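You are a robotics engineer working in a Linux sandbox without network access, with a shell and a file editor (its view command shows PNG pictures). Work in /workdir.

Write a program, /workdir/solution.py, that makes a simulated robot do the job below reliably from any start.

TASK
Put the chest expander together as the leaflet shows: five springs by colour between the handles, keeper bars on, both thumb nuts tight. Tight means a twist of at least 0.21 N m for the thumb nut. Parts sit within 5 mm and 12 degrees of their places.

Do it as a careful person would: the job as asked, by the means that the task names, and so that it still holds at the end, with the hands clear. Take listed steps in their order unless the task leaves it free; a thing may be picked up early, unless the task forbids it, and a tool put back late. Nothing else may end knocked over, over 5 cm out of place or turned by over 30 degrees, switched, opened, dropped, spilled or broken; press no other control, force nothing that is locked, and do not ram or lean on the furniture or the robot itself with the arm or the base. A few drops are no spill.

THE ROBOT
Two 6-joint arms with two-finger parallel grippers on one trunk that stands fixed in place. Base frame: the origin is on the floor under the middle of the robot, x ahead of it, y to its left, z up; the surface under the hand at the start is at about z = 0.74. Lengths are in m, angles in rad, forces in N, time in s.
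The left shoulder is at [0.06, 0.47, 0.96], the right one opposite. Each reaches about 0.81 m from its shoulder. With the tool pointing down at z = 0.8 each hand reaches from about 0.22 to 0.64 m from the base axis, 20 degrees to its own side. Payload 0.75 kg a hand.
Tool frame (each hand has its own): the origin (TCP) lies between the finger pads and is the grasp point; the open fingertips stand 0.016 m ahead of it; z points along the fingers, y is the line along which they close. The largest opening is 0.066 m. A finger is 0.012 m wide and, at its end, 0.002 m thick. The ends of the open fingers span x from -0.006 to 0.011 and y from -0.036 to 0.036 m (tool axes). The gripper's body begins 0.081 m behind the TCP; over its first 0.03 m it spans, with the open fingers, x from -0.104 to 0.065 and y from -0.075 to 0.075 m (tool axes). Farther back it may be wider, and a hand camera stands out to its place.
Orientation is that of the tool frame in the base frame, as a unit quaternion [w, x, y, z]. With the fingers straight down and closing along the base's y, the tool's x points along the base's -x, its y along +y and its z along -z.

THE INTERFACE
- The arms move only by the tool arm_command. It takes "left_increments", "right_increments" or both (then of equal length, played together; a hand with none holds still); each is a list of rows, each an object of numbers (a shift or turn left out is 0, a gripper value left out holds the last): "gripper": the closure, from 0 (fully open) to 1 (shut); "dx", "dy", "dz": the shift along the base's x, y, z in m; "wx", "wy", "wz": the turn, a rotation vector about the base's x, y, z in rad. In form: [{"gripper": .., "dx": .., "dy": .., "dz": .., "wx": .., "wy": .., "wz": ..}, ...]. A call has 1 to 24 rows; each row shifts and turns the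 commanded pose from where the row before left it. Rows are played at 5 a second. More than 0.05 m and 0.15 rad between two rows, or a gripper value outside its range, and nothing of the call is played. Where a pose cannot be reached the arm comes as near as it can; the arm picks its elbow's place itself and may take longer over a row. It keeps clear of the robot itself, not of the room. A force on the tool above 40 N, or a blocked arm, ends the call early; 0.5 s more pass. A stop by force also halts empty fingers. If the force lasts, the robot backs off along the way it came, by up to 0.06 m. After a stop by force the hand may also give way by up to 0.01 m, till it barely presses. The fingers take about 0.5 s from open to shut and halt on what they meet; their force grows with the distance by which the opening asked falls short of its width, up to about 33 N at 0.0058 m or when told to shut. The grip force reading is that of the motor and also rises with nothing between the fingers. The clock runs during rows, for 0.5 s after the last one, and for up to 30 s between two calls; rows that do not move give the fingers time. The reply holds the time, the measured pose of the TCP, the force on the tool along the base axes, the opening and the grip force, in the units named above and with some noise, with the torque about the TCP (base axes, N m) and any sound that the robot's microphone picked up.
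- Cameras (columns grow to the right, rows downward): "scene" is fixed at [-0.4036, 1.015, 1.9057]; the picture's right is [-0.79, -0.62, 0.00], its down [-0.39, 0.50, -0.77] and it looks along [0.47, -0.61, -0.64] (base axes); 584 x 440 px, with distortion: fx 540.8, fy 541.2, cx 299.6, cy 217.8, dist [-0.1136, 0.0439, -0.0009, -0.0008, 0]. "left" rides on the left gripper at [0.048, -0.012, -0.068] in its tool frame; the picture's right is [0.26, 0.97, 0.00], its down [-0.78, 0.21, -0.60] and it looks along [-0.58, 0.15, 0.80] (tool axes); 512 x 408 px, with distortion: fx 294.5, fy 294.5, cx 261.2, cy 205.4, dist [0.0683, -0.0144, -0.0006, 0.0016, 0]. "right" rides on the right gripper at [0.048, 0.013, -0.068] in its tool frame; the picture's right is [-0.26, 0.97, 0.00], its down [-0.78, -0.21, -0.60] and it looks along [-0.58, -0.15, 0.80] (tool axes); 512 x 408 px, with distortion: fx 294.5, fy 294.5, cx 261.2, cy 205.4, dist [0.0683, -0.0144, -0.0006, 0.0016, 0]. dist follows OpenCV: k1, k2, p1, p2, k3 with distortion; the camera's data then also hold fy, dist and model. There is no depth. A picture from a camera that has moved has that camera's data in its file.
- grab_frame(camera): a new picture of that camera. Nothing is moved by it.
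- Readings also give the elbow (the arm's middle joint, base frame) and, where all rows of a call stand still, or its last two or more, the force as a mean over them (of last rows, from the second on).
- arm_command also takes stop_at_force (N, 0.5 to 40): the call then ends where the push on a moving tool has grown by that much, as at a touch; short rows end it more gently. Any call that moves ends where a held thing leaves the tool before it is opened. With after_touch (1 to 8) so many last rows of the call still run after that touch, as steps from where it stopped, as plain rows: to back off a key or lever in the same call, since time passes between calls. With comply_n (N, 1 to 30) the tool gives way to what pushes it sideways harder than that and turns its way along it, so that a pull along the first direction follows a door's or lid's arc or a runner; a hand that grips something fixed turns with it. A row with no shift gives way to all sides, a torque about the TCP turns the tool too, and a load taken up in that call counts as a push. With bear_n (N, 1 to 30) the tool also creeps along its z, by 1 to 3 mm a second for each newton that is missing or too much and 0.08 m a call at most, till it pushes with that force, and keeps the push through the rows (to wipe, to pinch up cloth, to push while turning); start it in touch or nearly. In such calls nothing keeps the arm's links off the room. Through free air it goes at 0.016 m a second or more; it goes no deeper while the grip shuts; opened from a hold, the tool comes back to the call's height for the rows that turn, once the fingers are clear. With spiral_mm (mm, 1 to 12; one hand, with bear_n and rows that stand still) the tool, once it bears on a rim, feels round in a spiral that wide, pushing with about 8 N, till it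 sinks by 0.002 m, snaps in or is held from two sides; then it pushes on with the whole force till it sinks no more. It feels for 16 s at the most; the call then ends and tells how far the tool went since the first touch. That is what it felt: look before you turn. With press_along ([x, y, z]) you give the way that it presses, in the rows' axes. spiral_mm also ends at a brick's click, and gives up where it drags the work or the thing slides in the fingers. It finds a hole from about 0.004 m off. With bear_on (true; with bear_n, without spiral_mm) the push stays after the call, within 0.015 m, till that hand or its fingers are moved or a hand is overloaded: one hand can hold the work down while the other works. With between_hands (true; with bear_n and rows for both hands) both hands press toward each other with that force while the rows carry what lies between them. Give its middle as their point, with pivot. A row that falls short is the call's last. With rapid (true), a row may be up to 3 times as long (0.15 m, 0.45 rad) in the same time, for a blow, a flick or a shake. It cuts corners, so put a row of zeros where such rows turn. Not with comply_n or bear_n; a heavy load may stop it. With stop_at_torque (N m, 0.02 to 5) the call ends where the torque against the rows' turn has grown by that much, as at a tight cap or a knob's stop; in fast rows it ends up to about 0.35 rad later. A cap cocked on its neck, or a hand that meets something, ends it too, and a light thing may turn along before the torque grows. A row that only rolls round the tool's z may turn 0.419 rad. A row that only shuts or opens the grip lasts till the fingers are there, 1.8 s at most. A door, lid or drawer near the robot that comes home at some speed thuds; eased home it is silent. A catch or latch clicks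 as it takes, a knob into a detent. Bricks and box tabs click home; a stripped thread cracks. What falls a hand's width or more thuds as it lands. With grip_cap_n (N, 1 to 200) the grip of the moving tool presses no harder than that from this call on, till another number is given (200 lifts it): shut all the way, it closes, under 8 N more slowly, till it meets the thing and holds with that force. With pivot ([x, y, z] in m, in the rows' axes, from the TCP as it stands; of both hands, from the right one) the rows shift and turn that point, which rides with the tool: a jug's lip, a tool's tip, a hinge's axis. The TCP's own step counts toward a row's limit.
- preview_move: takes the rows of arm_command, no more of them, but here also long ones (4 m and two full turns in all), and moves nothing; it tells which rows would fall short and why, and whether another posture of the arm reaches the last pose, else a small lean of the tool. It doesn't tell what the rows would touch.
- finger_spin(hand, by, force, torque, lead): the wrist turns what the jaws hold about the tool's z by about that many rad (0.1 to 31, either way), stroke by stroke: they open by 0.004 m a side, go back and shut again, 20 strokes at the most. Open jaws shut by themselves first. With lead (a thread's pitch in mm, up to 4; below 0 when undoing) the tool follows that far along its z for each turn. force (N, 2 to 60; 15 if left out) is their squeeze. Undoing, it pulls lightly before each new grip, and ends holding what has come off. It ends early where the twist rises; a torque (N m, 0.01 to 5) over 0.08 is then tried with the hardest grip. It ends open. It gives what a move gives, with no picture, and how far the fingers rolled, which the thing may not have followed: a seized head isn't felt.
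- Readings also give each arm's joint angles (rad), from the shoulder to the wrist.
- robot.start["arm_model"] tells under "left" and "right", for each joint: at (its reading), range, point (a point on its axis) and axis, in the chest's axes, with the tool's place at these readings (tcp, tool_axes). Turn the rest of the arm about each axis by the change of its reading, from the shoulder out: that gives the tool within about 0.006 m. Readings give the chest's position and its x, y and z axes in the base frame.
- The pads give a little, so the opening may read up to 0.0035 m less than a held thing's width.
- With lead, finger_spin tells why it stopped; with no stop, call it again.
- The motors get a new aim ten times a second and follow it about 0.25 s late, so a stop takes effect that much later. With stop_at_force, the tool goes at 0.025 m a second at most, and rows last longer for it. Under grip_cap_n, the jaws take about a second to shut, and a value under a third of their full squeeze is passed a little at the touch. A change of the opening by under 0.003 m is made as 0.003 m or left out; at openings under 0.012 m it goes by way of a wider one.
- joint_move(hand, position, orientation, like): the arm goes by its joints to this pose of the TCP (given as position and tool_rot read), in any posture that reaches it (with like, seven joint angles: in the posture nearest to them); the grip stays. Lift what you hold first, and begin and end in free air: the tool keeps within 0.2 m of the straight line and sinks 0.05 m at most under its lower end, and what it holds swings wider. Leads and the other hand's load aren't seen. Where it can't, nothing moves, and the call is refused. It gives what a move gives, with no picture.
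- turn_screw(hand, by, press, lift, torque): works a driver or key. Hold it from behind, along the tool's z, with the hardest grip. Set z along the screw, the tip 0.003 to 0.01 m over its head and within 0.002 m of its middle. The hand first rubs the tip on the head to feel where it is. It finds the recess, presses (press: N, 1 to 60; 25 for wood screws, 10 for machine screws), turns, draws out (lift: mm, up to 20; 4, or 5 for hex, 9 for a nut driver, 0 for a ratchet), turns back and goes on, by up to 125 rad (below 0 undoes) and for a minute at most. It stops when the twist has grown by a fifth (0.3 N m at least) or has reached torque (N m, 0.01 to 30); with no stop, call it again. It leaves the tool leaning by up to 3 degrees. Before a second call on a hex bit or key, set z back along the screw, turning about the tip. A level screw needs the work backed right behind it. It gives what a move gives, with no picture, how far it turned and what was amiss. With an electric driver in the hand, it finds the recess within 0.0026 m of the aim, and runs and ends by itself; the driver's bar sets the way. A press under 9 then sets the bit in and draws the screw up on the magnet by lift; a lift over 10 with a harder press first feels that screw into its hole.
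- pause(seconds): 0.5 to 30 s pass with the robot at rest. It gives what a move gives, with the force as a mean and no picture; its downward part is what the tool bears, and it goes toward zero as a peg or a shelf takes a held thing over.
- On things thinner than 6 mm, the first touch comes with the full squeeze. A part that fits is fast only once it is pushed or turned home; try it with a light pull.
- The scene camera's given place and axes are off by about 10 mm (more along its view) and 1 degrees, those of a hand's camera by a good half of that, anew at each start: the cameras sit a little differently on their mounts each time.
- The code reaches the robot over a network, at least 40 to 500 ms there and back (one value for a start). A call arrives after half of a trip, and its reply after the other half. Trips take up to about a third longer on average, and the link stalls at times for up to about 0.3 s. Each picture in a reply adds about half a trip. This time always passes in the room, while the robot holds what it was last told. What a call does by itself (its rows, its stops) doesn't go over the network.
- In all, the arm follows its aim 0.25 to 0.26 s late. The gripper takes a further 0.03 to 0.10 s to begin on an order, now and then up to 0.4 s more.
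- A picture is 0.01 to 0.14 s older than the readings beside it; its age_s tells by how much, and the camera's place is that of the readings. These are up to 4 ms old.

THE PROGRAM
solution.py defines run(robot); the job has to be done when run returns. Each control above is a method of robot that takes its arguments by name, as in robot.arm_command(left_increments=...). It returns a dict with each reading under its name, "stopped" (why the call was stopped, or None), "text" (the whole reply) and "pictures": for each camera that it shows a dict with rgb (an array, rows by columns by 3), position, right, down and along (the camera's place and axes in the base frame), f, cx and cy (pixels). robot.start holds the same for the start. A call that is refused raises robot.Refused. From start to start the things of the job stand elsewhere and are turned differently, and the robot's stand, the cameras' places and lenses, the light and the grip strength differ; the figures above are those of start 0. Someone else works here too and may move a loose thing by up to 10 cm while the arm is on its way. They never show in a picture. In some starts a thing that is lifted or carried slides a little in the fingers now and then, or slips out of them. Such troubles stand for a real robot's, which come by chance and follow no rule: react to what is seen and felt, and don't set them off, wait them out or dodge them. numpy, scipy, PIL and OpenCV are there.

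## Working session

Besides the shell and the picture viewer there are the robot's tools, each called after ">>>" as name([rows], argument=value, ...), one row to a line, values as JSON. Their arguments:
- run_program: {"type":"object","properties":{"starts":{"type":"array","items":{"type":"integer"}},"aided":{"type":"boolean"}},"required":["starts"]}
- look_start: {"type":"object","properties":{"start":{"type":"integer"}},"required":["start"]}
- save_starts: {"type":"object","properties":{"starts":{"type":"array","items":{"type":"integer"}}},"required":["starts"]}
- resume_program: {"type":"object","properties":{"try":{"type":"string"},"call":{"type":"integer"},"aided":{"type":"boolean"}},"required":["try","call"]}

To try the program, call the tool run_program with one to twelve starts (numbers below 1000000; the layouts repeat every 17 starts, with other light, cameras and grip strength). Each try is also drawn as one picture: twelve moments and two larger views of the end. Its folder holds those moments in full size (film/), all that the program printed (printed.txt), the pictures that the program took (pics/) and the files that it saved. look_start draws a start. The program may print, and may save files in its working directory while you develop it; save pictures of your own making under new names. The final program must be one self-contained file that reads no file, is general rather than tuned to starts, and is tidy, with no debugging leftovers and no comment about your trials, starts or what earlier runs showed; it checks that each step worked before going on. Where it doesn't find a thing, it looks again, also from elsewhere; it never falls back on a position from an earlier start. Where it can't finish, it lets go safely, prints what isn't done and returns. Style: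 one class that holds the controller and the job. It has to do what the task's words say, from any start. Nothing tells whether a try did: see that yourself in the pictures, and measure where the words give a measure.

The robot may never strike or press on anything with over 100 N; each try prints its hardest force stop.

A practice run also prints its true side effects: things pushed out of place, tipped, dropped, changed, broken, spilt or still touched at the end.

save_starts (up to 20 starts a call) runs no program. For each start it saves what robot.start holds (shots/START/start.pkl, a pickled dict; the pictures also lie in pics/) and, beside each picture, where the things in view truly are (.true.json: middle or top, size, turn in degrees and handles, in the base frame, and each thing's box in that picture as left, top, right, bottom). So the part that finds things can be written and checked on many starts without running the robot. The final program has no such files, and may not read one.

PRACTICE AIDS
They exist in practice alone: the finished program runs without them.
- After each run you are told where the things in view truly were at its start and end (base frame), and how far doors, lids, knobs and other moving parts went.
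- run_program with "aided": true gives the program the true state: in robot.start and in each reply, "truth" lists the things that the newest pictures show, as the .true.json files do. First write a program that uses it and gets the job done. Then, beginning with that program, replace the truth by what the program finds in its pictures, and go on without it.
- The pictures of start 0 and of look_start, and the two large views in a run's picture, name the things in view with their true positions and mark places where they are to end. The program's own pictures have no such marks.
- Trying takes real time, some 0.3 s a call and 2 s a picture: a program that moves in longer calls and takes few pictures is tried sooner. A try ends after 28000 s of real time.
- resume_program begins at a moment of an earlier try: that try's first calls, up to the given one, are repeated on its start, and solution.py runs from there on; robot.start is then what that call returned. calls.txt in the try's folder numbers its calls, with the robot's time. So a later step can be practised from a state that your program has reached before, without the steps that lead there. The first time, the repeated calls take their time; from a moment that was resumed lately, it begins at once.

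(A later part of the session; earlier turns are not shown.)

```bash
cd /workdir; cat src/b_filter.py
```

```text
    def __init__(self, robot):
        self.robot, self.reply = robot, robot.start
        self.random = np.random.default_rng(0)
        self.doubt, self.site, self.undone = np.zeros((0, 0)), None, [("the whole expander", None, None)]
        self.tries, self.failures = Counter(), 0    # of each step, and in a row
        self.leeway, self.bent = 0.003, -0.002      # the skew that passes, and the one to hold while tightening
        self.arms = self.left, self.right = self.new_arm("left", 1), self.new_arm("right", -1)
        handle, quarter = handle_shape(), np.pi / 2
        self.bars = keeper, on_side = keeper_shape(False), keeper_shape(True)
        handle.holds = holds([((0, y, 3), yaw, 23.2, 0, False) for y in (14, -14) for yaw in (quarter, -quarter)]
                             + [((-85, 0, 9), yaw, 25.6, 0.15, True) for yaw in (quarter, -quarter)], (0, 0.15, -0.15))
        keeper.holds = holds([((0, 0, 3), yaw, 20, 0, False) for yaw in (quarter, -quarter)],
                             (0, 0.15, -0.15, 0.28, -0.28, 0.36, -0.36))
        on_side.holds = holds([((0, 0, 10), yaw, 9, 0, False) for yaw in (quarter, -quarter)], (0, 0.15, -0.15))
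        self.attitudes = [nut_shape(angle) for angle in (0, 0.7, quarter, np.pi)]
        for nut in self.attitudes:
            height = max(nut.middle - 6.5, 2.5)
            nut.holds = holds([((1.5 * np.cos(yaw), 1.5 * np.sin(yaw), height), yaw, 27.2, 0, False)
                               for yaw in np.arange(0, 6, np.pi if nut.period else np.pi / 6)])
            nut.slanted, = holds([((-2, 0, max(nut.middle - 6, 1.8)), np.pi, 27.2, 0, False)], tilts=[-0.6])
        self.barred = handle_shape(barred=True)
        self.barred.holds = [hold for hold in handle.holds if hold.round]
        self.handles = [self.new_part("handle", handle, 0.004, 0.012) for _ in range(2)]
        self.springs = [self.new_part(colour + " spring", spring_shape(colour), 0.019, 0.0)
                        for colour in ("yellow", "blue", "red", "blue", "yellow")]
        for spring in self.springs:
            spring.model.holds = holds([((end * x, 0, -3.5), (1 - end) * quarter, 12.9, cost, True)
                                        for x, cost in ((90, 0), (50, 0.4)) for end in (1, -1)],
                                       (0, 0.12, -0.12, 0.24, -0.24, 0.38, -0.38), (0, 0.17, 0.32, 0.45, -0.17))
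        self.boards = [self.new_part(tint + " board", board_shape(tint, rails), 0.0, BOARD)
                       for tint, rails in (("pale", ()), ("dark", (-120, 120)))]
        self.keepers = [self.new_part("keeper bar", keeper, 0.007, 0.009) for _ in range(2)]
        self.nuts = [self.new_part("thumb nut", self.attitudes[0], 0.007, 0.013) for _ in range(2)]
        self.parts = self.boards + self.handles + [self.springs[k] for k in (2, 1, 3, 0, 4)] + self.keepers + self.nuts

    # ------------------------------------------------------------------------------ the filter

    def new_state(self, sigmas):
        first = len(self.doubt)
        self.doubt = np.pad(self.doubt, (0, len(sigmas)))
        self.doubt[first:, first:] = spread(*sigmas)
        return slice(first, first + len(sigmas))

    def new_arm(self, name, side):
        start = self.robot.start
        model, picture = start["arm_model"][name], start["pictures"][name]
        chest = frame(start["chest position"], np.transpose(start["chest axes"]))
        axes = np.array(model["axis"])[JOINTS] @ chest[:3, :3].T
        arm = SimpleNamespace(
            name=name, side=side, zero=np.array(model["at"])[JOINTS], limits=np.array(model["range"])[JOINTS],
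            points=carry(chest, np.array(model["point"])[JOINTS]), axes=axes / np.linalg.norm(axes, axis=1)[:, None],
            home=chest @ step(twist(frame(model["tcp"], np.transpose(model["tool_axes"])))),
            joints=np.array(start[name + "_joint angles"])[JOINTS], width=start[name + "_grip_width"],
            offsets=np.zeros(6), play=np.zeros(6), shift=np.zeros(3), band=self.BAND, bias=self.SAG,
            gains=None, calibrated=False, part=None, shut=False, adrift=True, down=False, tight=False, drag=None,
            at_offsets=self.new_state(self.OFFSETS), at_play=self.new_state(self.PLAY),
            at_shift=self.new_state(self.SHIFT), at_mount=self.new_state([0.005] * 3 + [0.008] * 3))
        arm.aim = arm.joints + self.SAG
        camera = frame(picture["position"], np.transpose([picture[axis] for axis in ("right", "down", "along")]))
        arm.mount = inverse(chain(arm, arm.joints)[0]) @ step(twist(camera))
        arm.lens = np.array([[picture["f"], 0, picture["cx"]], [0, picture["f"], picture["cy"]], [0, 0, 1]])
        true_lens = arm.lens + np.diag([0, picture["fy"] - picture["f"], 0])
        arm.grid = cv2.initUndistortRectifyMap(true_lens, np.array(picture["dist"], float), None, arm.lens,
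                                               picture["rgb"].shape[1::-1], cv2.CV_32FC1)
        return arm

    def new_part(self, name, model, height, rim):
        """height: its usual place over the table; rim: that of its outline over its own origin."""
        return SimpleNamespace(at=self.new_state([0.0] * 6), name=name, kind=name.split()[-1], model=model,
                               height=height, rim=rim, home=None, pose=None, holder=None, missing=False)

    @staticmethod
    def tool(arm):
        """Where the tool truly is."""
        return frame(arm.shift) @ chain(arm, arm.joints + arm.offsets + arm.play)[0]

    def tool_rates(self, arm):
        rates = np.zeros((6, len(self.doubt)))
        twists = adjoint(frame(arm.shift)) @ chain(arm, arm.joints + arm.offsets + arm.play)[1]
        rates[:, arm.at_offsets], rates[:, arm.at_play], rates[:3, arm.at_shift] = twists, twists, np.eye(3)
        return rates

    def camera(self, arm):
        return self.tool(arm) @ arm.mount

    def place(self, part):
        """Where a part is in the room; part.pose is in the tool's frame while a hand holds it."""
        return self.tool(part.holder) @ part.pose if part.holder else part.pose

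    def place_rates(self, part):
        rates = self.tool_rates(part.holder) if part.holder else np.zeros((6, len(self.doubt)))
        if part.at:
            rates[:, part.at] = adjoint(self.place(part))
        return rates

    def in_camera(self, arm, part):
        """The part's pose in an arm's camera, and how that changes with the state."""
        camera, place, rates = self.camera(arm), self.place(part), self.tool_rates(arm)
        rates[:, arm.at_mount] = adjoint(camera)
        return inverse(camera) @ place, adjoint(inverse(place)) @ (self.place_rates(part) - rates)

    def correct(self, change):
        for arm in self.arms:
            arm.offsets, arm.play = arm.offsets + change[arm.at_offsets], arm.play + change[arm.at_play]
            arm.shift, arm.mount = arm.shift + change[arm.at_shift], arm.mount @ step(change[arm.at_mount])
        for part in self.parts:
            if part.pose is not None:
                part.pose = part.pose @ step(change[part.at] * (1, 1, 1, 1, 1, part.model.period > 0))

    def fuse(self, expect, measured, info, pull=0.0):
        """Updates the filter with a measured pose; expect() gives the filter's own idea of it, with rates."""
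        total = np.zeros(len(self.doubt))
        for _ in range(3):
            expected, rates = expect()
            gain = self.doubt @ rates.T @ np.linalg.inv(np.eye(6) + info @ rates @ self.doubt @ rates.T)
            change = gain @ (info @ (twist(inverse(expected) @ measured) + rates @ total) + pull)
            self.correct(change - total)
            total = change
        self.doubt = self.doubt - gain @ info @ rates @ self.doubt
        self.doubt = (self.doubt + self.doubt.T) / 2

    def absorb(self, reply):
        """Takes in the readings of a reply. A joint that has moved has a new slack."""
        self.reply = reply
        for arm in self.arms:
            joints = np.array(reply[arm.name + "_joint angles"])[JOINTS]
            travel = np.abs(joints - arm.joints)
            arm.joints, arm.width = joints, reply[arm.name + "_grip_width"]
            kept = np.exp(-travel / 0.03)
            arm.play = arm.play * kept
            self.doubt[arm.at_play] *= kept[:, None]
            self.doubt[:, arm.at_play] *= kept
            self.doubt[arm.at_play, arm.at_play] += np.diag((1 - kept ** 2) * self.PLAY ** 2)
            self.doubt[arm.at_offsets, arm.at_offsets] += np.eye(6) * 0.001 ** 2 * max(*travel[:5], 0.1 * travel[5])
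        return reply

    @staticmethod
    def shaken(part, shift, rise):
        """The doubt of a part whose rim may have gone so far sideways and so far up or down."""
        radius = (part.model.high - part.model.low).max() / 2
        roll = min(shift * 50, 0.4) if part.kind == "spring" else rise / radius
        return spread(shift, shift, rise, roll, rise / radius, min(shift / radius, 0.4))

    @staticmethod
    def slid(part, amount):
        """The doubt of a held part that may have slid along the pads or turned between them."""
        lever = adjoint(inverse(part.pose) @ frame(TIP))
        most = [1, 0.0005, 1, 1 if part.holder.hold.round else 0.008, 1, 0.015]
        return lever @ spread(*np.minimum(amount * np.array([0.001, 0.0004, 0.001, 0.03, 0.03, 0.012]), most)) @ lever.T

    def shake(self, parts, shift, rise=0.0):
        for part in parts:
            self.doubt[part.at, part.at] += self.shaken(part, shift, rise)

    def forget(self, part, pose, doubt=0.0):
        """Gives a part a new pose that owes nothing to what was known of it."""
        self.doubt[part.at], self.doubt[:, part.at] = 0, 0
        self.doubt[part.at, part.at], part.pose, part.holder = doubt, pose, None

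    def unlearn(self, arm, parts):
        """Drops all that is known of an arm's errors and of these parts."""
        for part in parts:
            self.forget(part, None)
        arm.offsets, arm.shift = np.zeros(6), np.zeros(3)
        for at, sigmas in ((arm.at_offsets, self.OFFSETS), (arm.at_shift, self.SHIFT)):
            self.doubt[at], self.doubt[:, at] = 0, 0
            self.doubt[at, at] = spread(*sigmas)

    def hand_over(self, part, holder):
        """From now on the part moves with the holder's tool, or with nothing."""
        place, rates = self.place(part), self.place_rates(part)
        part.holder, part.pose = holder, inverse(self.tool(holder)) @ place if holder else place
        change = np.eye(len(self.doubt))
        change[part.at] = adjoint(inverse(place)) @ (rates - (self.tool_rates(holder) if holder else 0))
        self.doubt = change @ self.doubt @ change.T

    # ---------------------------------------------------------------------------------- seeing

    def picture(self, arm):
        """A picture of a hand's camera, taken at rest and undistorted."""
        self.call("pause", seconds=0.5)
        image = self.robot.grab_frame(camera=arm.name)["pictures"][arm.name]["rgb"].astype(np.float32)
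        return cv2.remap(image, *arm.grid, cv2.INTER_CUBIC, None, cv2.BORDER_REPLICATE)

    @staticmethod
    def develop(arm, image):
        (xs, ys), (rows, columns) = arm.grid, image.shape[:2]
        valid = (xs > 3) & (xs < columns - 4) & (ys > 2) & (ys < rows - 3)
        valid[[0, -1]], valid[:, [0, -1]] = False, False
        view = prepare(image * arm.gains, valid, arm.gains)
        view.arm, view.lens, view.fits, view.things = arm, arm.lens, {}, []
        return view

    def find_fingers(self, arm, images):
        """Learns how the camera sits on the hand. The dark fingers stand out in the brightest of several pictures."""
        arm.gains = white_balance(np.vstack(images))
        view = self.develop(arm, np.max(images, axis=0))
        fingers = SimpleNamespace(kind="fingers", model=finger_shape(arm.width), pose=np.eye(4), holder=arm, at=None)
        view.things = [(fingers.model, inverse(arm.mount))]
        fits = filter(None, [self.fit(view, fingers, 0.0) for _ in range(3)])
        fit = max(fits, key=lambda fit: fit.likeness, default=None)
        self.report("fingers", arm, len(images), fit and round(fit.support, 2))
        if fit and fit.support > 1.04 - 0.035 * len(images):
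            self.fuse(lambda: self.in_camera(arm, fingers), fit.pose, fit.info, fit.pull)
            arm.calibrated = True

    def masked(self, arm, image):
        """A developed picture without the camera's own fingers."""
        view, (rows, columns) = self.develop(arm, image), image.shape[:2]
        xs, ys = np.meshgrid(np.arange(1.5, columns, 4), np.arange(1.5, rows, 4))
        rays = np.c_[xs.ravel(), ys.ravel(), np.ones(xs.size)] @ np.linalg.inv(arm.lens).T
        hand = hand_shape(arm.width)
        hand.planes.pop()
        covered = hidden(hand, arm.mount[:3, 3], carry(arm.mount, rays), 8e-4).reshape(xs.shape)
        view.valid &= cv2.resize(covered.astype(np.float32), (columns, rows)) < 0.3
        return view

    def stage(self, view):
        """Lists everything that may hide a part, posed in the camera's frame."""
        other = self.other(view.arm)
        things = [(part.model, self.place(part)) for part in self.parts if part.pose is not None]
        back = inverse(self.camera(view.arm))
        view.things = [(model, back @ pose) for model, pose in things + [(hand_shape(other.width), self.tool(other))]]

    def other(self, arm):
        return self.right if arm is self.left else self.left

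    @staticmethod
    def in_sight(view, points, things):
        """Which points of the camera's frame are in the picture and not behind one of the things."""
        clear = (points[:, 2] > 0.02) & view.valid[pixels(view, points)]
        for model, pose in things:
            middle, radius = carry(pose, (model.low + model.high) / 2), np.linalg.norm(model.high - model.low) / 2
            nearest = points * np.clip(points @ middle / np.square(points).sum(1), 0, 1)[:, None]
            near = np.flatnonzero(clear & (np.linalg.norm(nearest - middle, axis=1) < radius + 0.005))
            if len(near):
                back = inverse(pose)
                clear[near] = ~hidden(model, back[:3, 3], carry(back, points[near]))
        return clear

    def fit(self, view, part, extra, narrow=None):
        """Looks for a part about where it is expected, with some extra doubt. None if too little of it is in sight."""
        model = part.model
        expected, rates = self.in_camera(view.arm, part)
        doubt = rates @ self.doubt @ rates.T + extra
        if narrow is not None:
            doubt = np.linalg.solve(np.eye(6) + doubt @ narrow, doubt)
        others = [(m, p) for m, p in view.things if m is not model or np.abs(p - expected).max() > 1e-6]

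        def visible(pose):
            chosen = outline(model, inverse(pose)[:3, 3])
            clear = self.in_sight(view, carry(pose, np.vstack([model.points[chosen], model.spots + (0, 0, 5e-4)])),
                                  others + [(model, pose)])
            chosen, spots = chosen[clear[:len(chosen)]], np.flatnonzero(clear[len(chosen):])
            return (chosen, spots) if image_edges(view, model, pose, chosen)[3].sum() > 50 else None

        samples = visible(expected)
        pose = samples and search(view, model, expected, doubt, *samples, self.random)
        for _ in range(2):
            samples = samples and visible(pose)
            if not samples:
                return None
            fit = refine(view, model, pose, expected, doubt, samples[0])
            pose = fit.pose
        spots = samples[1]
        cues = view.cues[(SENSES + model.tints[spots], *pixels(view, carry(pose, model.spots[spots])))]
        fit.tint = (cues.sum() + 1) / (len(cues) + 1)
        fit.share = len(samples[0]) / len(outline(model, inverse(pose)[:3, 3]))
        return fit

    def unrest(self, part):
        """Four doubts for a part: it has stayed put, or has moved a little, somewhat or much."""
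        if part.holder:
            return [self.slid(part, amount) for amount in (0, 0.5, 1.5, 5)]
        return [self.shaken(part, shift, 0 if part.kind in ("handle", "board") else rise)
                for shift, rise in ((0, 0), (0.0015, 0.0003), (0.004, 0.003), (0.015, 0.004))]

    def track(self, view, part, wanted):
        """Follows a known part into a picture. A wanted one is sought further off, too."""
        levels, best = self.unrest(part), None
        self.stage(view)
        for level in range(4 if wanted else 2):
            fit = self.fit(view, part, levels[level])
            if fit and fit.share > 0.6 and fit.support < 0.45:
                part.missing = True
            if fit and (fit.tint > 0.35 or not level) and not self.taken(view, part, fit) and (
                    not best or fit.support > best.support + 0.05):
                best = fit
            if best and best.support > (0.85 if wanted and not level else 0.78):
                break
            if level and not part.holder and (not fit or fit.share < 0.2):
                break
        if not best or best.support < (0.72 if not wanted else 0.58 if part.model.angle else 0.63):
            return
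        expected, rates = self.in_camera(view.arm, part)
        lead = best.info @ twist(inverse(expected) @ best.pose) + best.pull

        def weigh(level):
            """The evidence for a level of unrest, and by how many deviations the fit would then move the state."""
            doubt = rates @ self.doubt @ rates.T + levels[level]
            blend = np.eye(6) + best.info @ doubt
            pull = np.linalg.solve(blend, lead)
            evidence = (lead @ doubt @ pull - np.linalg.slogdet(blend)[1]) / 2 - 3 * level
            return evidence, level, np.sqrt(pull @ doubt @ pull)

        _, best.level, best.surprise = max(map(weigh, range(len(levels))))
        if best.surprise < 6 and (best.level < 2 or wanted and best.support > 0.72):
            self.doubt[part.at, part.at] += levels[best.level]
            self.accept(view, part, best)
        else:
            self.report("rejected", part, wanted, best.level, round(best.surprise, 1), round(best.support, 2), round(best.share, 2))

    def realign(self, view, keeper):
        """A keeper bar looks much the same one hole further on: moves it there if that explains more of a picture."""
        seen, merits = keeper.pose, {}
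        for shift in (0, PITCH, -PITCH):
            keeper.pose = seen @ flat(0, shift, 0)
            self.stage(view)
            fit = self.fit(view, keeper, 0.0)
            merits[shift] = fit.merit + 25 * (not shift) if fit else 0
        keeper.pose = seen @ flat(0, max(merits, key=merits.get), 0)
        self.report("realigned", keeper, {k: round(v) for k, v in merits.items()})

    def accept(self, view, part, fit):
        self.fuse(lambda: self.in_camera(view.arm, part), fit.pose, fit.info, fit.pull)
        view.fits[id(part)], part.missing = fit, False

    def detect(self, view, part):
        """Seeks a part of unknown place all over the table in a picture."""
        corner, pitch = np.array([0.15, view.arm.side * 0.28 - 0.5]), 0.0015
        height = TABLE + part.height
        image, valid = from_above(view, self.camera(view.arm), height + part.rim, corner, (440, 668), pitch)
        above = prepare(image, valid, view.arm.gains)
        places = corner + 2 * pitch * np.stack(np.meshgrid(np.arange(220), np.arange(334)), axis=2)
        usable = above.valid[::2, ::2] & (np.minimum(*[self.distance(arm, places) for arm in self.arms]) < 0.75)
        patterns = {"nut": self.attitudes[:1], "bar": self.bars[:1 if self.site is None else 2]}
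        guesses, least = [], 0.7
        if part in self.nuts and self.site is not None:     # it may have tumbled, and it mirrors what it lies next to
            least = 0.5
            for spot in self.spots("yellow"):
                usable &= np.linalg.norm(places - spot[:2], axis=2) > 0.01
        for pattern in patterns.get(part.kind, [part.model]):
            scores, headings = match(blurred_cues(above, 2.5)[:, ::2, ::2], pattern, 2 * pitch)
            peaks = np.nonzero((scores == cv2.dilate(scores, np.ones((9, 9)))) & usable & (scores > least))
            for cell in sorted(zip(*peaks), key=lambda cell: -scores[cell])[:6]:
                pose = flat(*places[cell], height, headings[cell])
                guesses += [(*guess, scores[cell]) for guess in self.ways_up(part, pattern, pose)]
        if self.stud_awaits(part):
            guesses.append((self.attitudes[0], raised(self.seat(part), 0.003), 3))
        self.identify(view, part, guesses)

    def spots(self, tint):
        """Where the parts that lie at known places have this tint."""
        return [spot for part in self.parts if part.pose is not None and not part.holder
                for spot in carry(part.pose, part.model.spots[part.model.tints == TINTS.index(tint)])]

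    def stud_awaits(self, part):
        """Whether this is a nut whose keeper bar is on."""
        return part in self.nuts and self.keepers[self.nuts.index(part)] not in self.parts

    def is_over_stud(self, part, pose):
        return self.stud_awaits(part) and np.linalg.norm((pose - self.seat(part))[:2, 3]) < 0.012

    def ways_up(self, part, pattern, pose):
        """The models and poses that a part at this place may have: once the work has begun, a nut may have tumbled."""
        if part not in self.nuts or self.site is None:
            return [(pattern, pose)]
        return [(model, pose @ flat(0, 0, 0, yaw)) for model in self.attitudes
                for yaw in np.arange(0, max(model.period, 0.1), np.pi / (8 if model.angle > 1 else 4))]

    def identify(self, view, part, guesses):
        """Gives a part the best of some guesses (model, pose, head start), or no place if none fits the picture."""
        leeway = {"board": (0.0003, 0.001, 0.001), "spring": (0.005, 0.4, 0.025)}
        if self.site is not None:                                                   # it may lie on or across something
            leeway.update(bar=(0.007, 0.05, 0.02), spring=(0.007, 0.4, 0.05), handle=(0.007, 0.05, 0.05),
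                          nut=(0.01, 0.025, 0.025))
        height, roll, pitch = leeway.get(part.kind, (0.004, 0.025, 0.025))
        found, model, doubt = [], part.model, spread(0.2, 0.2, height, roll, pitch, 1.0)
        demands = {"bar": (0.82, 0.75, 0.45),                                       # a plain bar is easily mistaken
                   "nut": (0.68 if self.site is None else 0.6, 0.5, 0.35),
                   "board": (0.68, 0.33, 0.45), "spring": (0.68, 0.5, 0.33)}
        support, share, tint = demands.get(part.kind, (0.68, 0.5, 0.45))
        view.fits.pop(id(part), None)
        for part.model, pose, lead in guesses:
            self.forget(part, pose, doubt)
            self.stage(view)
            sight = carry(inverse(pose), self.camera(view.arm)[:3, 3])
            narrow = spread(0, 0, 0, 0, 0, 1 / 0.06)
            narrow[:3, :3] = (np.eye(3) - np.outer(sight, sight) / (sight @ sight)) / 0.004 ** 2
            fit = self.fit(view, part, 0.0, narrow)
            self.note(view, part, fit, lead)
            if not (fit and fit.support > support and fit.tint > tint and fit.share > share):
                continue
            over_stud = self.is_over_stud(part, self.camera(view.arm) @ fit.pose)
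            if not self.taken(view, part, fit) and not (over_stud and part.model.angle):
                found.append((fit.likeness + lead + 0.03 * (part.model is model), part.model, pose, fit))
        _, part.model, pose, fit = max(found, key=lambda option: option[0], default=(0, model, None, None))
        self.forget(part, pose, doubt)
        if fit:
            self.accept(view, part, fit)

    def taken(self, view, part, fit):
        """Whether another part of the same kind already lies where this one seems to be."""
        spot = carry(self.camera(view.arm), fit.pose[:3, 3])
        return not part.holder and any(
            np.linalg.norm(other.pose[:3, 3] - spot) < 0.012 for other in self.parts
            if other is not part and other.pose is not None and not other.holder and other.kind == part.kind)

    def study(self, view, wanted=()):
        """Follows the known parts that a picture shows well, then seeks the wanted ones of unknown place."""
        eye = self.camera(view.arm)[:3, 3]
        unknown = [part for part in wanted if part.pose is None]
        for part in self.parts:
            if part.pose is not None:
                distance = np.linalg.norm(self.place(part)[:3, 3] - eye)
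                if part in wanted or (eye[2] > TABLE + 0.25 if part in self.boards else distance < 0.33):
                    self.track(view, part, part in wanted)
        for part in wanted:
            fit = view.fits.get(id(part))
            if part in unknown:
                self.detect(view, part)
            elif part in self.keepers and fit and not part.holder:
                self.realign(view, part)
            elif part in self.nuts and fit and self.seems_tumbled(part, fit):
                guesses = self.ways_up(part, part.model, self.level(part.pose))
                self.identify(view, part, [(*guess, 0) for guess in guesses])
        return all(id(part) in view.fits for part in wanted[:1])

    def seems_tumbled(self, nut, fit):
        """Whether a near and slanting view shows a loose nut that is not clearly upright."""
        sight = inverse(fit.pose)[:3, 3]
        if self.site is None or nut.holder or not sight[2] / 0.98 < np.linalg.norm(sight) < 0.25:
            return False
        return (fit.likeness < 0.75 or nut.model.angle > 0) and not self.is_over_stud(nut, nut.pose)

    def note(self, *args):
        pass
```

```bash
cd /workdir; cat src/e_handle.py; cat src/d_survey.py
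```

```text
    # ------------------------------------------------------------------- taking and laying down

    @staticmethod
    def level(pose):
        return flat(*pose[:3, 3], yaw_of(pose))

    def grasp_frame(self, part):
        """The part's pose as the holds are reckoned from it: a long part's roll and a doubtful slant do not count."""
        if part.holder and not part.model.period:
            axis = part.holder.hold.pose[:3, :3] @ part.pose[:3, 2]
            slant = np.cross((0, 0, 1), axis) * (axis[2] < 0.997)
            return frame(part.pose[:3, 3], part.holder.hold.pose[:3, :3].T @ turn(slant))
        if part in self.springs:
            along = part.pose[:3, 0]
            across = np.cross(part.holder.hold.pose[2, :3] if part.holder else (0, 0, 1), along)
            across /= np.linalg.norm(across)
            return frame(part.pose[:3, 3], np.c_[along, across, np.cross(along, across)])
        if part.holder:
            return part.pose
        roll = np.arctan2(part.pose[2, 0], part.pose[2, 2]) if part in self.keepers else 0
        pose = part.pose @ frame(rotation=(0, roll, 0))
        return self.level(pose) if pose[2, 2] > 0.998 else pose

    def carrying(self, arm, goal, rise=0.0):
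        """The tool pose that has the held part so far above the goal."""
        return raised(goal, rise) @ inverse(self.grasp_frame(arm.part))

    @staticmethod
    def alike(part, pose):
        """All poses in which the part would lie just as in this one."""
        return [pose @ flat(0, 0, 0, yaw) for yaw in np.arange(0, 6.2, part.model.period or np.pi / 6)]

    def crowding(self, part, start, hold):
        """The share of the opened fingers that would meet other parts, or the edge of a board beside a nut."""
        tool, half = start @ hold.pose, hold.width * 500 + 4
        points = 1e-3 * np.array([(x * (1 + rise / 25), side * (half + outer * (2 + rise * 0.45)), 16 - rise)
                                  for x in (-4, 3, 10) for side in (1, -1) for outer in (0, 1)
                                  for rise in (0, 6, 12, 20, 30)])
        boards = [board for board in self.boards if part not in self.nuts
                  or (np.abs(inverse(board.pose) @ start)[:2, 3] < board.model.high[:2]).all()]
        return sum(inside(other.model, carry(inverse(other.pose) @ tool, points), 5e-4).mean() for other in self.parts
                   if other is not part and other not in boards and other.pose is not None and not other.holder)

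    def ways(self, arm, part, start, goal):
        """The cost of each hold for carrying a part from start to goal, and the goal's best form for it."""
        poses = np.array([hold.pose for hold in part.model.holds])
        goals = self.alike(part, goal)
        there = np.array([strain(arm, goal @ poses) for goal in goals])
        costs = np.array([hold.cost for hold in part.model.holds]) + strain(arm, start @ poses) + there.min(0)
        return costs, [goals[k] for k in there.argmin(0)]

    def best_way(self, part, goal, arm, suits=lambda hold, end: True, wary=True, start=None):
        """Hold and goal for one carry, or None if the arm cannot do it. Unless wary, it may brush a neighbour."""
        start = self.grasp_frame(part) if start is None else start
        costs, goals = self.ways(arm, part, start, goal)
        if not wary:
            costs += [2 * self.crowding(part, start, hold) for hold in part.model.holds]
        if self.failures > 1:                                                   # other holds get their chance
            costs += self.random.uniform(0, 0.2, len(costs))
        for cost, hold, end in sorted(zip(costs, part.model.holds, goals), key=lambda option: option[0]):
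            poses = [raised(pose @ hold.pose, rise) for pose in (start, end) for rise in (0, 0.08)]
            if (cost < np.inf and suits(hold, end) and all(self.reach(arm, pose, 0.42) is not None for pose in poses)
                    and not (wary and self.crowding(part, start, hold))):
                return SimpleNamespace(cost=cost, arm=arm, hold=hold, goal=end)
        return None

    def free_poses(self, model, height, ignored, yaws, rank, margin, count=12):
        """For each heading, the best-ranked places where a model fits on the bare table."""
        others = [part for part in self.parts if part not in ignored and part.pose is not None and not part.holder]
        free = (self.table & ~self.footprint(others, margin=margin)).astype(np.uint8)
        for yaw in yaws:
            corners = ground_plan(model, flat(0, 0, 0, yaw)) / MAP_PITCH
            half = int(np.abs(corners).max()) + 1
            kernel = np.zeros((2 * half + 1, 2 * half + 1), np.uint8)
            cv2.fillConvexPoly(kernel, np.rint(corners + half).astype(np.int32), 1)
            places = MAP_CORNER + MAP_PITCH * np.argwhere(cv2.erode(free, kernel, borderValue=0))[:, ::-1]
            for k in np.argsort(rank(places, yaw))[:count * 4:4]:
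                yield flat(*places[k], height, yaw)

    def exposure(self, part, places):
        """How readily a part that is dropped at these places would roll over the edge of the known table."""
        inland = cv2.distanceTransform(self.table.astype(np.uint8), cv2.DIST_L2, 5) * MAP_PITCH
        columns, rows = np.rint((places - MAP_CORNER) / MAP_PITCH).astype(int).T
        return {"nut": 2.5, "spring": 1.0}.get(part.kind, 0.25) * np.maximum(1 - inland[rows, columns] / 0.15, 0) ** 2

    @staticmethod
    def distance(arm, places):
        """From the arm's shoulder, as seen from above."""
        return np.linalg.norm(places - arm.points[1][:2], axis=-1)

    def stopover(self, part, goal, first, last, limit):
        """A way for the first arm to a free place from which the last arm takes the part on at less than this cost."""
        start = self.grasp_frame(part)
        height, yaws = TABLE + 0.0075 * (part in self.springs), np.arange(0, part.model.period or 0.1, np.pi / 6)

        def rank(places, _):
            far = np.maximum(self.distance(first, places), self.distance(last, places)).clip(0.55)
            return far + 0.06 * self.exposure(part, places) + 0.05 * np.linalg.norm(places - start[:2, 3], axis=1)

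        def cost(pose):
            carries = self.ways(first, part, start, pose)[0].min() + self.ways(last, part, pose, goal)[0].min()
            return carries + self.exposure(part, pose[:2, 3])

        poses = [pose for pose in self.free_poses(grown(part.model, 0.011), height, [part], yaws, rank, 0.015)
                 if self.off(part, pose) > 0.02]
        for wary, pose in itertools.product((True, False), sorted(poses, key=cost)[:12]):
            way = self.best_way(part, pose, first, wary=wary)
            onward = way and self.best_way(part, goal, last, wary=wary, start=pose)
            if onward and onward.cost < limit:
                return way
        return None

    def approach(self, arm, part, hold):
        """Brings the fingers to a hold, after a look from above and another from close by."""
        model, goal = part.model, self.grasp_frame(part) @ hold.pose
        for rise, back in ((0.08, 0.04 * max(hold.tilt, 0)), (0.022, 0)):
            self.travel(arm, raised(goal, rise) @ frame((back, 0, 0)))
            if not self.look(arm, part):
                part.missing = True
                raise RuntimeError("it is not where it was")
            if part.model is not model:
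                raise RuntimeError("it lies another way up")
            before, goal = goal, self.grasp_frame(part) @ hold.pose
            if np.abs(twist(inverse(before) @ goal) / ([0.012] * 3 + [0.12] * 3)).max() > 1:
                raise RuntimeError("it has been moved")
            if part in self.nuts and self.is_seated(part):
                raise RuntimeError("it is on its stud already")
        self.grip(arm, hold.width + 0.012)
        self.settle(arm, raised(goal, 0.018), 0.0015, height=0.003)
        self.move(arm, raised(goal, 0.003))
        self.settle(arm, goal, 0.001, height=0.001, tries=5)
        self.shake([part], 0.0005)
        if np.linalg.norm(self.miss(arm, goal)) > 0.0035:
            raise RuntimeError("the fingers do not get to it")

    def grasp(self, part, way):
        """Shuts the fingers on a part."""
        arm, hold = way.arm, way.hold
        self.approach(arm, part, hold)
        self.grip(arm, 0.0)
        self.report("gripped", part, mm(arm.width), six(inverse(self.grasp_frame(part) @ hold.pose) @ self.tool(arm)))
        if not -0.005 < arm.width - hold.width < 0.003:
            self.grip(arm, hold.width + 0.012)
            raise RuntimeError("the fingers missed it")
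        # The shut fingers have centred the part and squared it to their faces.
        tips = self.tool(arm) @ frame(TIP)
        off = twist(inverse(tips) @ self.grasp_frame(part) @ hold.pose @ frame(TIP))
        off *= (0, 1, 0, 0, 0, part.model.period > 0)
        off[3] = 0 if hold.round else np.arcsin((inverse(tips) @ part.pose)[1, 2])
        self.forget(part, frame(TIP) @ step(-off) @ inverse(tips) @ part.pose)
        part.holder, arm.part, arm.hold = arm, part, hold
        self.doubt[part.at, part.at] += self.slid(part, 1.0)

    def pick(self, part, way):
        if part.pose[2, 3] < TABLE + BOARD + 0.003:
            part.home = self.level(part.pose)
        elif self.stud_awaits(part):                                            # a nut so high may be on its stud
            self.inspect()
        self.grasp(part, way)
        self.move(way.arm, raised(self.tool(way.arm), 0.035), pace=0.4)
        if part in self.springs:
            self.rise(way.arm)
            self.check_hold(way.arm)

    def check_hold(self, arm, *others):
        """Checks by the opening and by a picture that the part is in the hand, and learns how it sits there."""
        part = arm.part
        if arm.width < arm.hold.width - 0.006:
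            raise RuntimeError("it has slipped out")
        self.look(arm, part, *others)
        self.report("held", part, mm(arm.width), six(part.pose @ arm.hold.pose))

    def let_go(self, arm, margin=0.004):
        """Opens a little, rises clear, and only then opens wide."""
        part, arm.part = arm.part, None
        self.hand_over(part, None)
        self.shake([part], 0.0008, 0.002)
        self.grip(arm, arm.hold.width + 2 * margin)
        self.move(arm, raised(self.tool(arm), 0.03), pace=0.4)
        self.grip(arm, self.OPEN)
        self.move(arm, raised(self.tool(arm), 0.04))

    def lower(self, arm, goal):
        """Takes the held part down to its place. If it has swung in the fingers, its low end is set down first
        and the hand comes down about that end."""
        part, swung = arm.part, arm.part.pose
        swing = np.arcsin(np.cross(arm.hold.pose[2, :3], self.grasp_frame(part)[:3, 2])[1])
        if abs(swing) < 0.14:
            self.move(arm, self.carrying(arm, goal, 0.007), pace=0.5)
            return
        part.pose = frame(TIP, (0, -swing, 0)) @ frame(-TIP) @ swung
        end = self.carrying(arm, goal, 0.003)
        lowest = part.model.points[carry(end @ swung, part.model.points)[:, 2].argmin()]
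        self.report("swung", part, np.degrees(swing))
        self.move(arm, frame(carry(end @ part.pose, lowest) - carry(end @ swung, lowest)) @ end, pace=0.5)
        self.move(arm, end, pace=0.3)

    def lay(self, arm, goal, within=0.002, watched=False, sliding=False):
        """Lays the held part down; goal() tells where. The other hand's camera may help."""
        part = arm.part
        if sliding:
            self.move(arm, raised(self.tool(arm), 0.004), pace=0.5)
            self.check_hold(arm)
        else:
            above = raised(goal() @ arm.hold.pose, 0.04)
            self.travel(arm, self.aloft(arm, above) if part in self.springs else above, pace=0.7)
            self.check_hold(arm)
            self.lower(arm, goal())
        if watched:
            self.look(self.other(arm), *self.handles)
        corners = carry(part.pose, np.array([part.model.low, part.model.high]) * (1, 1, 0))
        self.settle(arm, self.carrying(arm, goal(), 0.0025), within, corners, 0.001)
        self.report("laid", part, six(inverse(goal()) @ self.place(part)), self.reply[arm.name + "_contact_force"])
        self.let_go(arm)
        self.rests(part, goal()[2, 3])
        part.missing = not self.look(arm, part)
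        self.report("lies", part, six(inverse(goal()) @ self.place(part)))

    def tip(self, arm, goal, ground, margin):
        """Stands the held part on its edge, so that it falls over when the fingers open by the margin."""
        part = arm.part
        goal = raised(goal, ground - carry(goal, part.model.points)[:, 2].min())
        self.move(arm, self.carrying(arm, goal, 0.03), pace=0.6)
        self.check_hold(arm)
        self.move(arm, self.carrying(arm, goal, 0.005), pace=0.5)
        self.settle(arm, self.carrying(arm, goal, 0.0005), 0.005, height=0.001, tries=5)
        self.report("tipped", part, six(inverse(goal) @ self.place(part)), self.reply[arm.name + "_contact_force"])
        self.let_go(arm, margin)
        self.find(part, afresh=True)
        self.report("now", part, part.model.angle, six(part.pose))

    def rests(self, part, height, within=0.0002):
        """Tells the filter that a part has come to lie level at this height."""
        self.shake([part], 0, 0.01)
        self.fuse(lambda: (part.pose, adjoint(inverse(part.pose)) @ self.place_rates(part)),
                  flat(*part.pose[:2, 3], height, yaw_of(part.pose)), spread(0, 0, 1, 0.1, 0.1, 0) / within ** 2)

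    def off(self, part, goal):
        """How far the rim of a part is from where the goal would have it."""
        corners = np.array(list(itertools.product(*zip(part.model.low, part.model.high))))
        if not part.model.period:
            return np.linalg.norm(part.pose[:3, 3] - goal[:3, 3])
        return min(np.linalg.norm(carry(part.pose, corners) - carry(pose, corners), axis=1).max()
                   for pose in self.alike(part, goal))

    def bring(self, part, goal, arm, within=0.002, watched=False):
        """One carry toward a place on the table: to the place itself, or else to a stopover on the way there."""
        near = self.off(part, goal()) < 0.018 or part in self.handles and any(map(self.is_seated, self.springs))
        way = self.best_way(part, goal(), arm, lambda hold, end: not near or np.trace(inverse(end) @ part.pose) > 3)
        if not way or way.cost > 1:
            for first in sorted(self.arms, key=lambda first: self.distance(first, part.pose[:2, 3])):
                detour = self.stopover(part, goal(), first, arm, way.cost - 0.3 if way else np.inf)
                if detour:
                    self.report("stopover", part, first.name, six(detour.goal), detour.hold.tilt, detour.hold.lean)
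                    self.pick(part, detour)
                    self.lay(first, lambda: detour.goal)
                    return
        if not way:
            raise RuntimeError(f"a {part.name} is out of reach")
        turned = inverse(goal()) @ way.goal
        if watched:
            self.watch(self.other(arm))
        (self.grasp if near else self.pick)(part, way)
        self.lay(arm, lambda: goal() @ turned, within, watched, near)

    def room(self, places, yaw):
        """How far the expander would stay from the boards, with its middle at these places."""
        own, gaps = turn((0, 0, yaw))[:2, :2], []
        for board in self.boards:
            axes = np.c_[own, board.pose[:2, :2]]
            extent = WHOLE.high[:2] @ np.abs(own.T @ axes) + board.model.high[:2] @ np.abs(board.pose[:2, :2].T @ axes)
            gaps.append((np.abs((places - board.pose[:2, 3]) @ axes) - extent).max(-1))
        return np.minimum(*gaps)

    def choose_site(self):
        """The middle of the expander, x toward the left handle: on bare table, each stud well within an arm's reach."""
        def rank(places, yaw):
            half, room = 0.12 * np.array([np.cos(yaw), np.sin(yaw)]), self.room(places, yaw)
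            far = np.maximum(self.distance(self.left, places + half), self.distance(self.right, places - half))
            tight = 0.008 / np.maximum(room, 0.002) + 1000 * np.maximum(0.002 - room, 0)
            return far + np.maximum((far - 0.53) / 0.04, 0) ** 3 + tight + 1.5 * abs(yaw - np.pi / 2)

        options, yaws = [], np.radians(np.arange(30, 151, 2))
        for overhang in (0, 0.008, 0.016):
            core = grown(WHOLE, np.array([0, -overhang, 0]))
            options += [(rank(pose[:2, 3], yaw_of(pose)) + 40 * overhang, pose)
                        for pose in self.free_poses(core, TABLE, self.parts, yaws, rank, 0.0, 1)]
        if not options:
            raise RuntimeError("there is no room on the table")
        return min(options, key=lambda option: option[0])[1]

    def parking(self, part, arm):
        """A free place beside the work, well within an arm's reach."""
        def rank(places, _):
            aside, far = np.linalg.norm(places - self.site[:2, 3], axis=-1), self.distance(arm, places)
            return (np.abs(far - 0.42) + 0.1 * aside + self.exposure(part, places)
                    + 10 * np.maximum(0.3 - aside, 0) + 10 * np.maximum(far - 0.54, 0))

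        options = [(rank(pose[:2, 3], yaw) - 20 * room, pose) for yaw in (np.pi / 2, 0) for room in (0.02, 0.004)
                   for pose in self.free_poses(grown(part.model, room), TABLE, [part], [yaw], rank, 0.01, 1)]
        if not options:
            raise RuntimeError("there is no room on the table")
        return min(options, key=lambda option: option[0])[1]
    # ---------------------------------------------------------------------------- the overview

    def calibrate(self, arm):
        """Shows a camera its own fingers before several backgrounds."""
        images = []
        for swing, y in ((0, 0.35), (0.8, 0.35), (-0.8, 0.3), (0, 0.15), (0.8, 0.45), (-0.4, 0.5), (1.4, 0.25)):
            if not arm.calibrated:
                self.travel(arm, downward((0.36, arm.side * y, 1.05), np.pi + arm.side * swing))
                images.append(self.picture(arm))
                if len(images) > 2:
                    self.find_fingers(arm, images)
        if not arm.calibrated:
            raise RuntimeError(f"the {arm.name} camera does not show its fingers")

    def tour(self, arm, board, lot, views):
        """Calibrates an arm afresh on a board and the parts about it, adding the pictures to the views.
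        Tells whether they agree with each other."""
        def look_from(pose, *parts):
            if pose is None:
                return []
            self.travel(arm, pose)
            self.look(arm, *parts)
            views.append(SimpleNamespace(arm=arm, joints=arm.joints, lens=arm.lens,
                                         image=self.view.image, valid=self.view.valid))
            return [fit.surprise for fit in self.view.fits.values()]

        for x, y, z in itertools.product((0.33, 0.42, 0.25), (0.35, 0.25, 0.45), (1.08, 1.0)):
            if board.pose is None:
                look_from(downward((x, arm.side * y, z), np.pi), board)
        if board.pose is None:
            raise RuntimeError(f"the {board.name} is not to be seen")
        middle, surprises = board.pose[:3, 3], []
        self.unlearn(arm, lot)
        for x, y, distance, swing in ((0, 0, 0.38, 0), (-0.04, 0.05, 0.3, 0.5), (0.02, 0, 0.3, -0.5),
                                      (-0.05, -0.17, 0.36, 0), (-0.1, -0.3, 0.42, -0.2)):
            spot = (middle if board.pose is None else board.pose[:3, 3]) + (x, arm.side * y, 0)
            shared = self.handles if arm is self.right and y < -0.1 else []
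            surprises += look_from(self.viewpoint(arm, spot, distance, np.pi + arm.side * swing), *lot, *shared)
        self.report("toured", arm, np.mean(np.square(surprises)).round(1), mm(arm.shift))
        return board.pose is not None and np.mean(np.square(surprises)) < 3.5

    def survey(self):
        """Finds all parts, calibrates both arms on them and maps the bare table."""
        views, (pale, dark) = [], self.boards
        lots = self.handles + [pale] + self.keepers + self.nuts, self.springs + [dark]      # first what may hide edges
        for arm, board, lot in zip(self.arms, self.boards, lots):
            self.calibrate(arm)
            for _ in range(3):
                if self.tour(arm, board, lot, views):
                    break
        for part in self.parts:
            if part.pose is None:
                self.find(part)
        self.map_table(views)

    def relate(self, handle):
        """Takes one picture of a handle together with the spring board, which ties the two arms' views together."""
        pose = self.viewpoint(self.right, 0.55 * handle.pose[:3, 3] + 0.45 * self.boards[1].pose[:3, 3], 0.42)
        if pose is not None:
            self.travel(self.right, pose)
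            self.look(self.right, handle, self.boards[1])

    def find(self, part, afresh=False):
        """Seeks a part, first about where it was last seen, then over both halves of the table.
        A new place counts once two pictures agree on it."""
        spots = [] if part.pose is None else [np.r_[part.pose[:2, 3], TABLE]] * 2
        if afresh:
            self.forget(part, None)
        middle = (self.boards[0].pose[:3, 3] + self.boards[1].pose[:3, 3]) / 2
        side = -1 if part in self.springs else 1
        spots += [middle + (x, half * y, 0)
                  for half in (side, -side) for y in (0.33, 0.13, 0.48) for x in (-0.07, 0.08)]
        sightings = []
        for k, spot in enumerate(spots):
            for distance, swing in ((0.3, 0.35), (0.24, -0.45)):
                arm = min(self.arms, key=lambda arm: self.distance(arm, spot[:2]))
                pose = self.viewpoint(arm, spot, distance, np.pi - swing * (-1) ** k)
                if pose is None:
                    break
                self.travel(arm, pose)
                if part.pose is not None and self.look(arm, part):
                    return
                self.forget(part, None)
                if not self.look(arm, part):
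                    break
                spot = part.pose[:3, 3]
                if any(np.linalg.norm(spot - seen) < 0.012 for seen in sightings):
                    return
                sightings.append(spot)
                if len(sightings) < 3:
                    spots.insert(k + 1, spot)
                self.forget(part, None)
        raise RuntimeError(f"a {part.name} is not to be seen")

    @staticmethod
    def footprint(parts, poses=None, margin=0.0):
        """The cells of the map that these parts cover."""
        cells = np.zeros(MAP_SIZE[::-1], np.uint8)
        for part, pose in zip(parts, poses or [part.pose for part in parts]):
            corners = ground_plan(grown(part.model, margin), pose)
            cv2.fillConvexPoly(cells, np.rint((corners - MAP_CORNER) / MAP_PITCH).astype(np.int32), 1)
        return cells > 0

    def map_table(self, views):
        """Marks the cells that have the table's own colour, or that only a part or a board covers."""
        covered = self.footprint(self.parts, margin=0.012)
        around = self.footprint(self.boards, margin=0.05) & ~covered
        votes = np.zeros(covered.shape)
        for view in views:
            camera = frame(view.arm.shift) @ chain(view.arm, view.joints + view.arm.offsets)[0] @ view.arm.mount
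            view.image = cv2.GaussianBlur(view.image, (0, 0), 1.2)
            image, valid = from_above(view, camera, TABLE, MAP_CORNER, MAP_SIZE, MAP_PITCH)
            if (valid & around).sum() > 200:
                ratio = np.log(image.clip(5) / np.median(image[valid & around], axis=0))
                alike = (np.ptp(ratio, axis=2) < 0.17) & (np.abs(ratio.mean(2) + 0.05) < 0.45)
                votes += valid * np.where(alike, 1.5, -1)
        bare = cv2.morphologyEx((votes > 0).astype(np.uint8), cv2.MORPH_OPEN, np.ones((3, 3)))
        count, labels = cv2.connectedComponents(bare)
        bare = np.isin(labels, [k for k in range(1, count) if (labels[around] == k).sum() > 50])
        known = np.argwhere(bare | self.footprint(self.boards))[:, ::-1].astype(np.int32)
        hull = cv2.fillConvexPoly(np.zeros(bare.shape, np.uint8), cv2.convexHull(known), 1)
        self.table = (cv2.morphologyEx((bare | covered).astype(np.uint8), cv2.MORPH_CLOSE, np.ones((5, 5))) & hull) > 0
```

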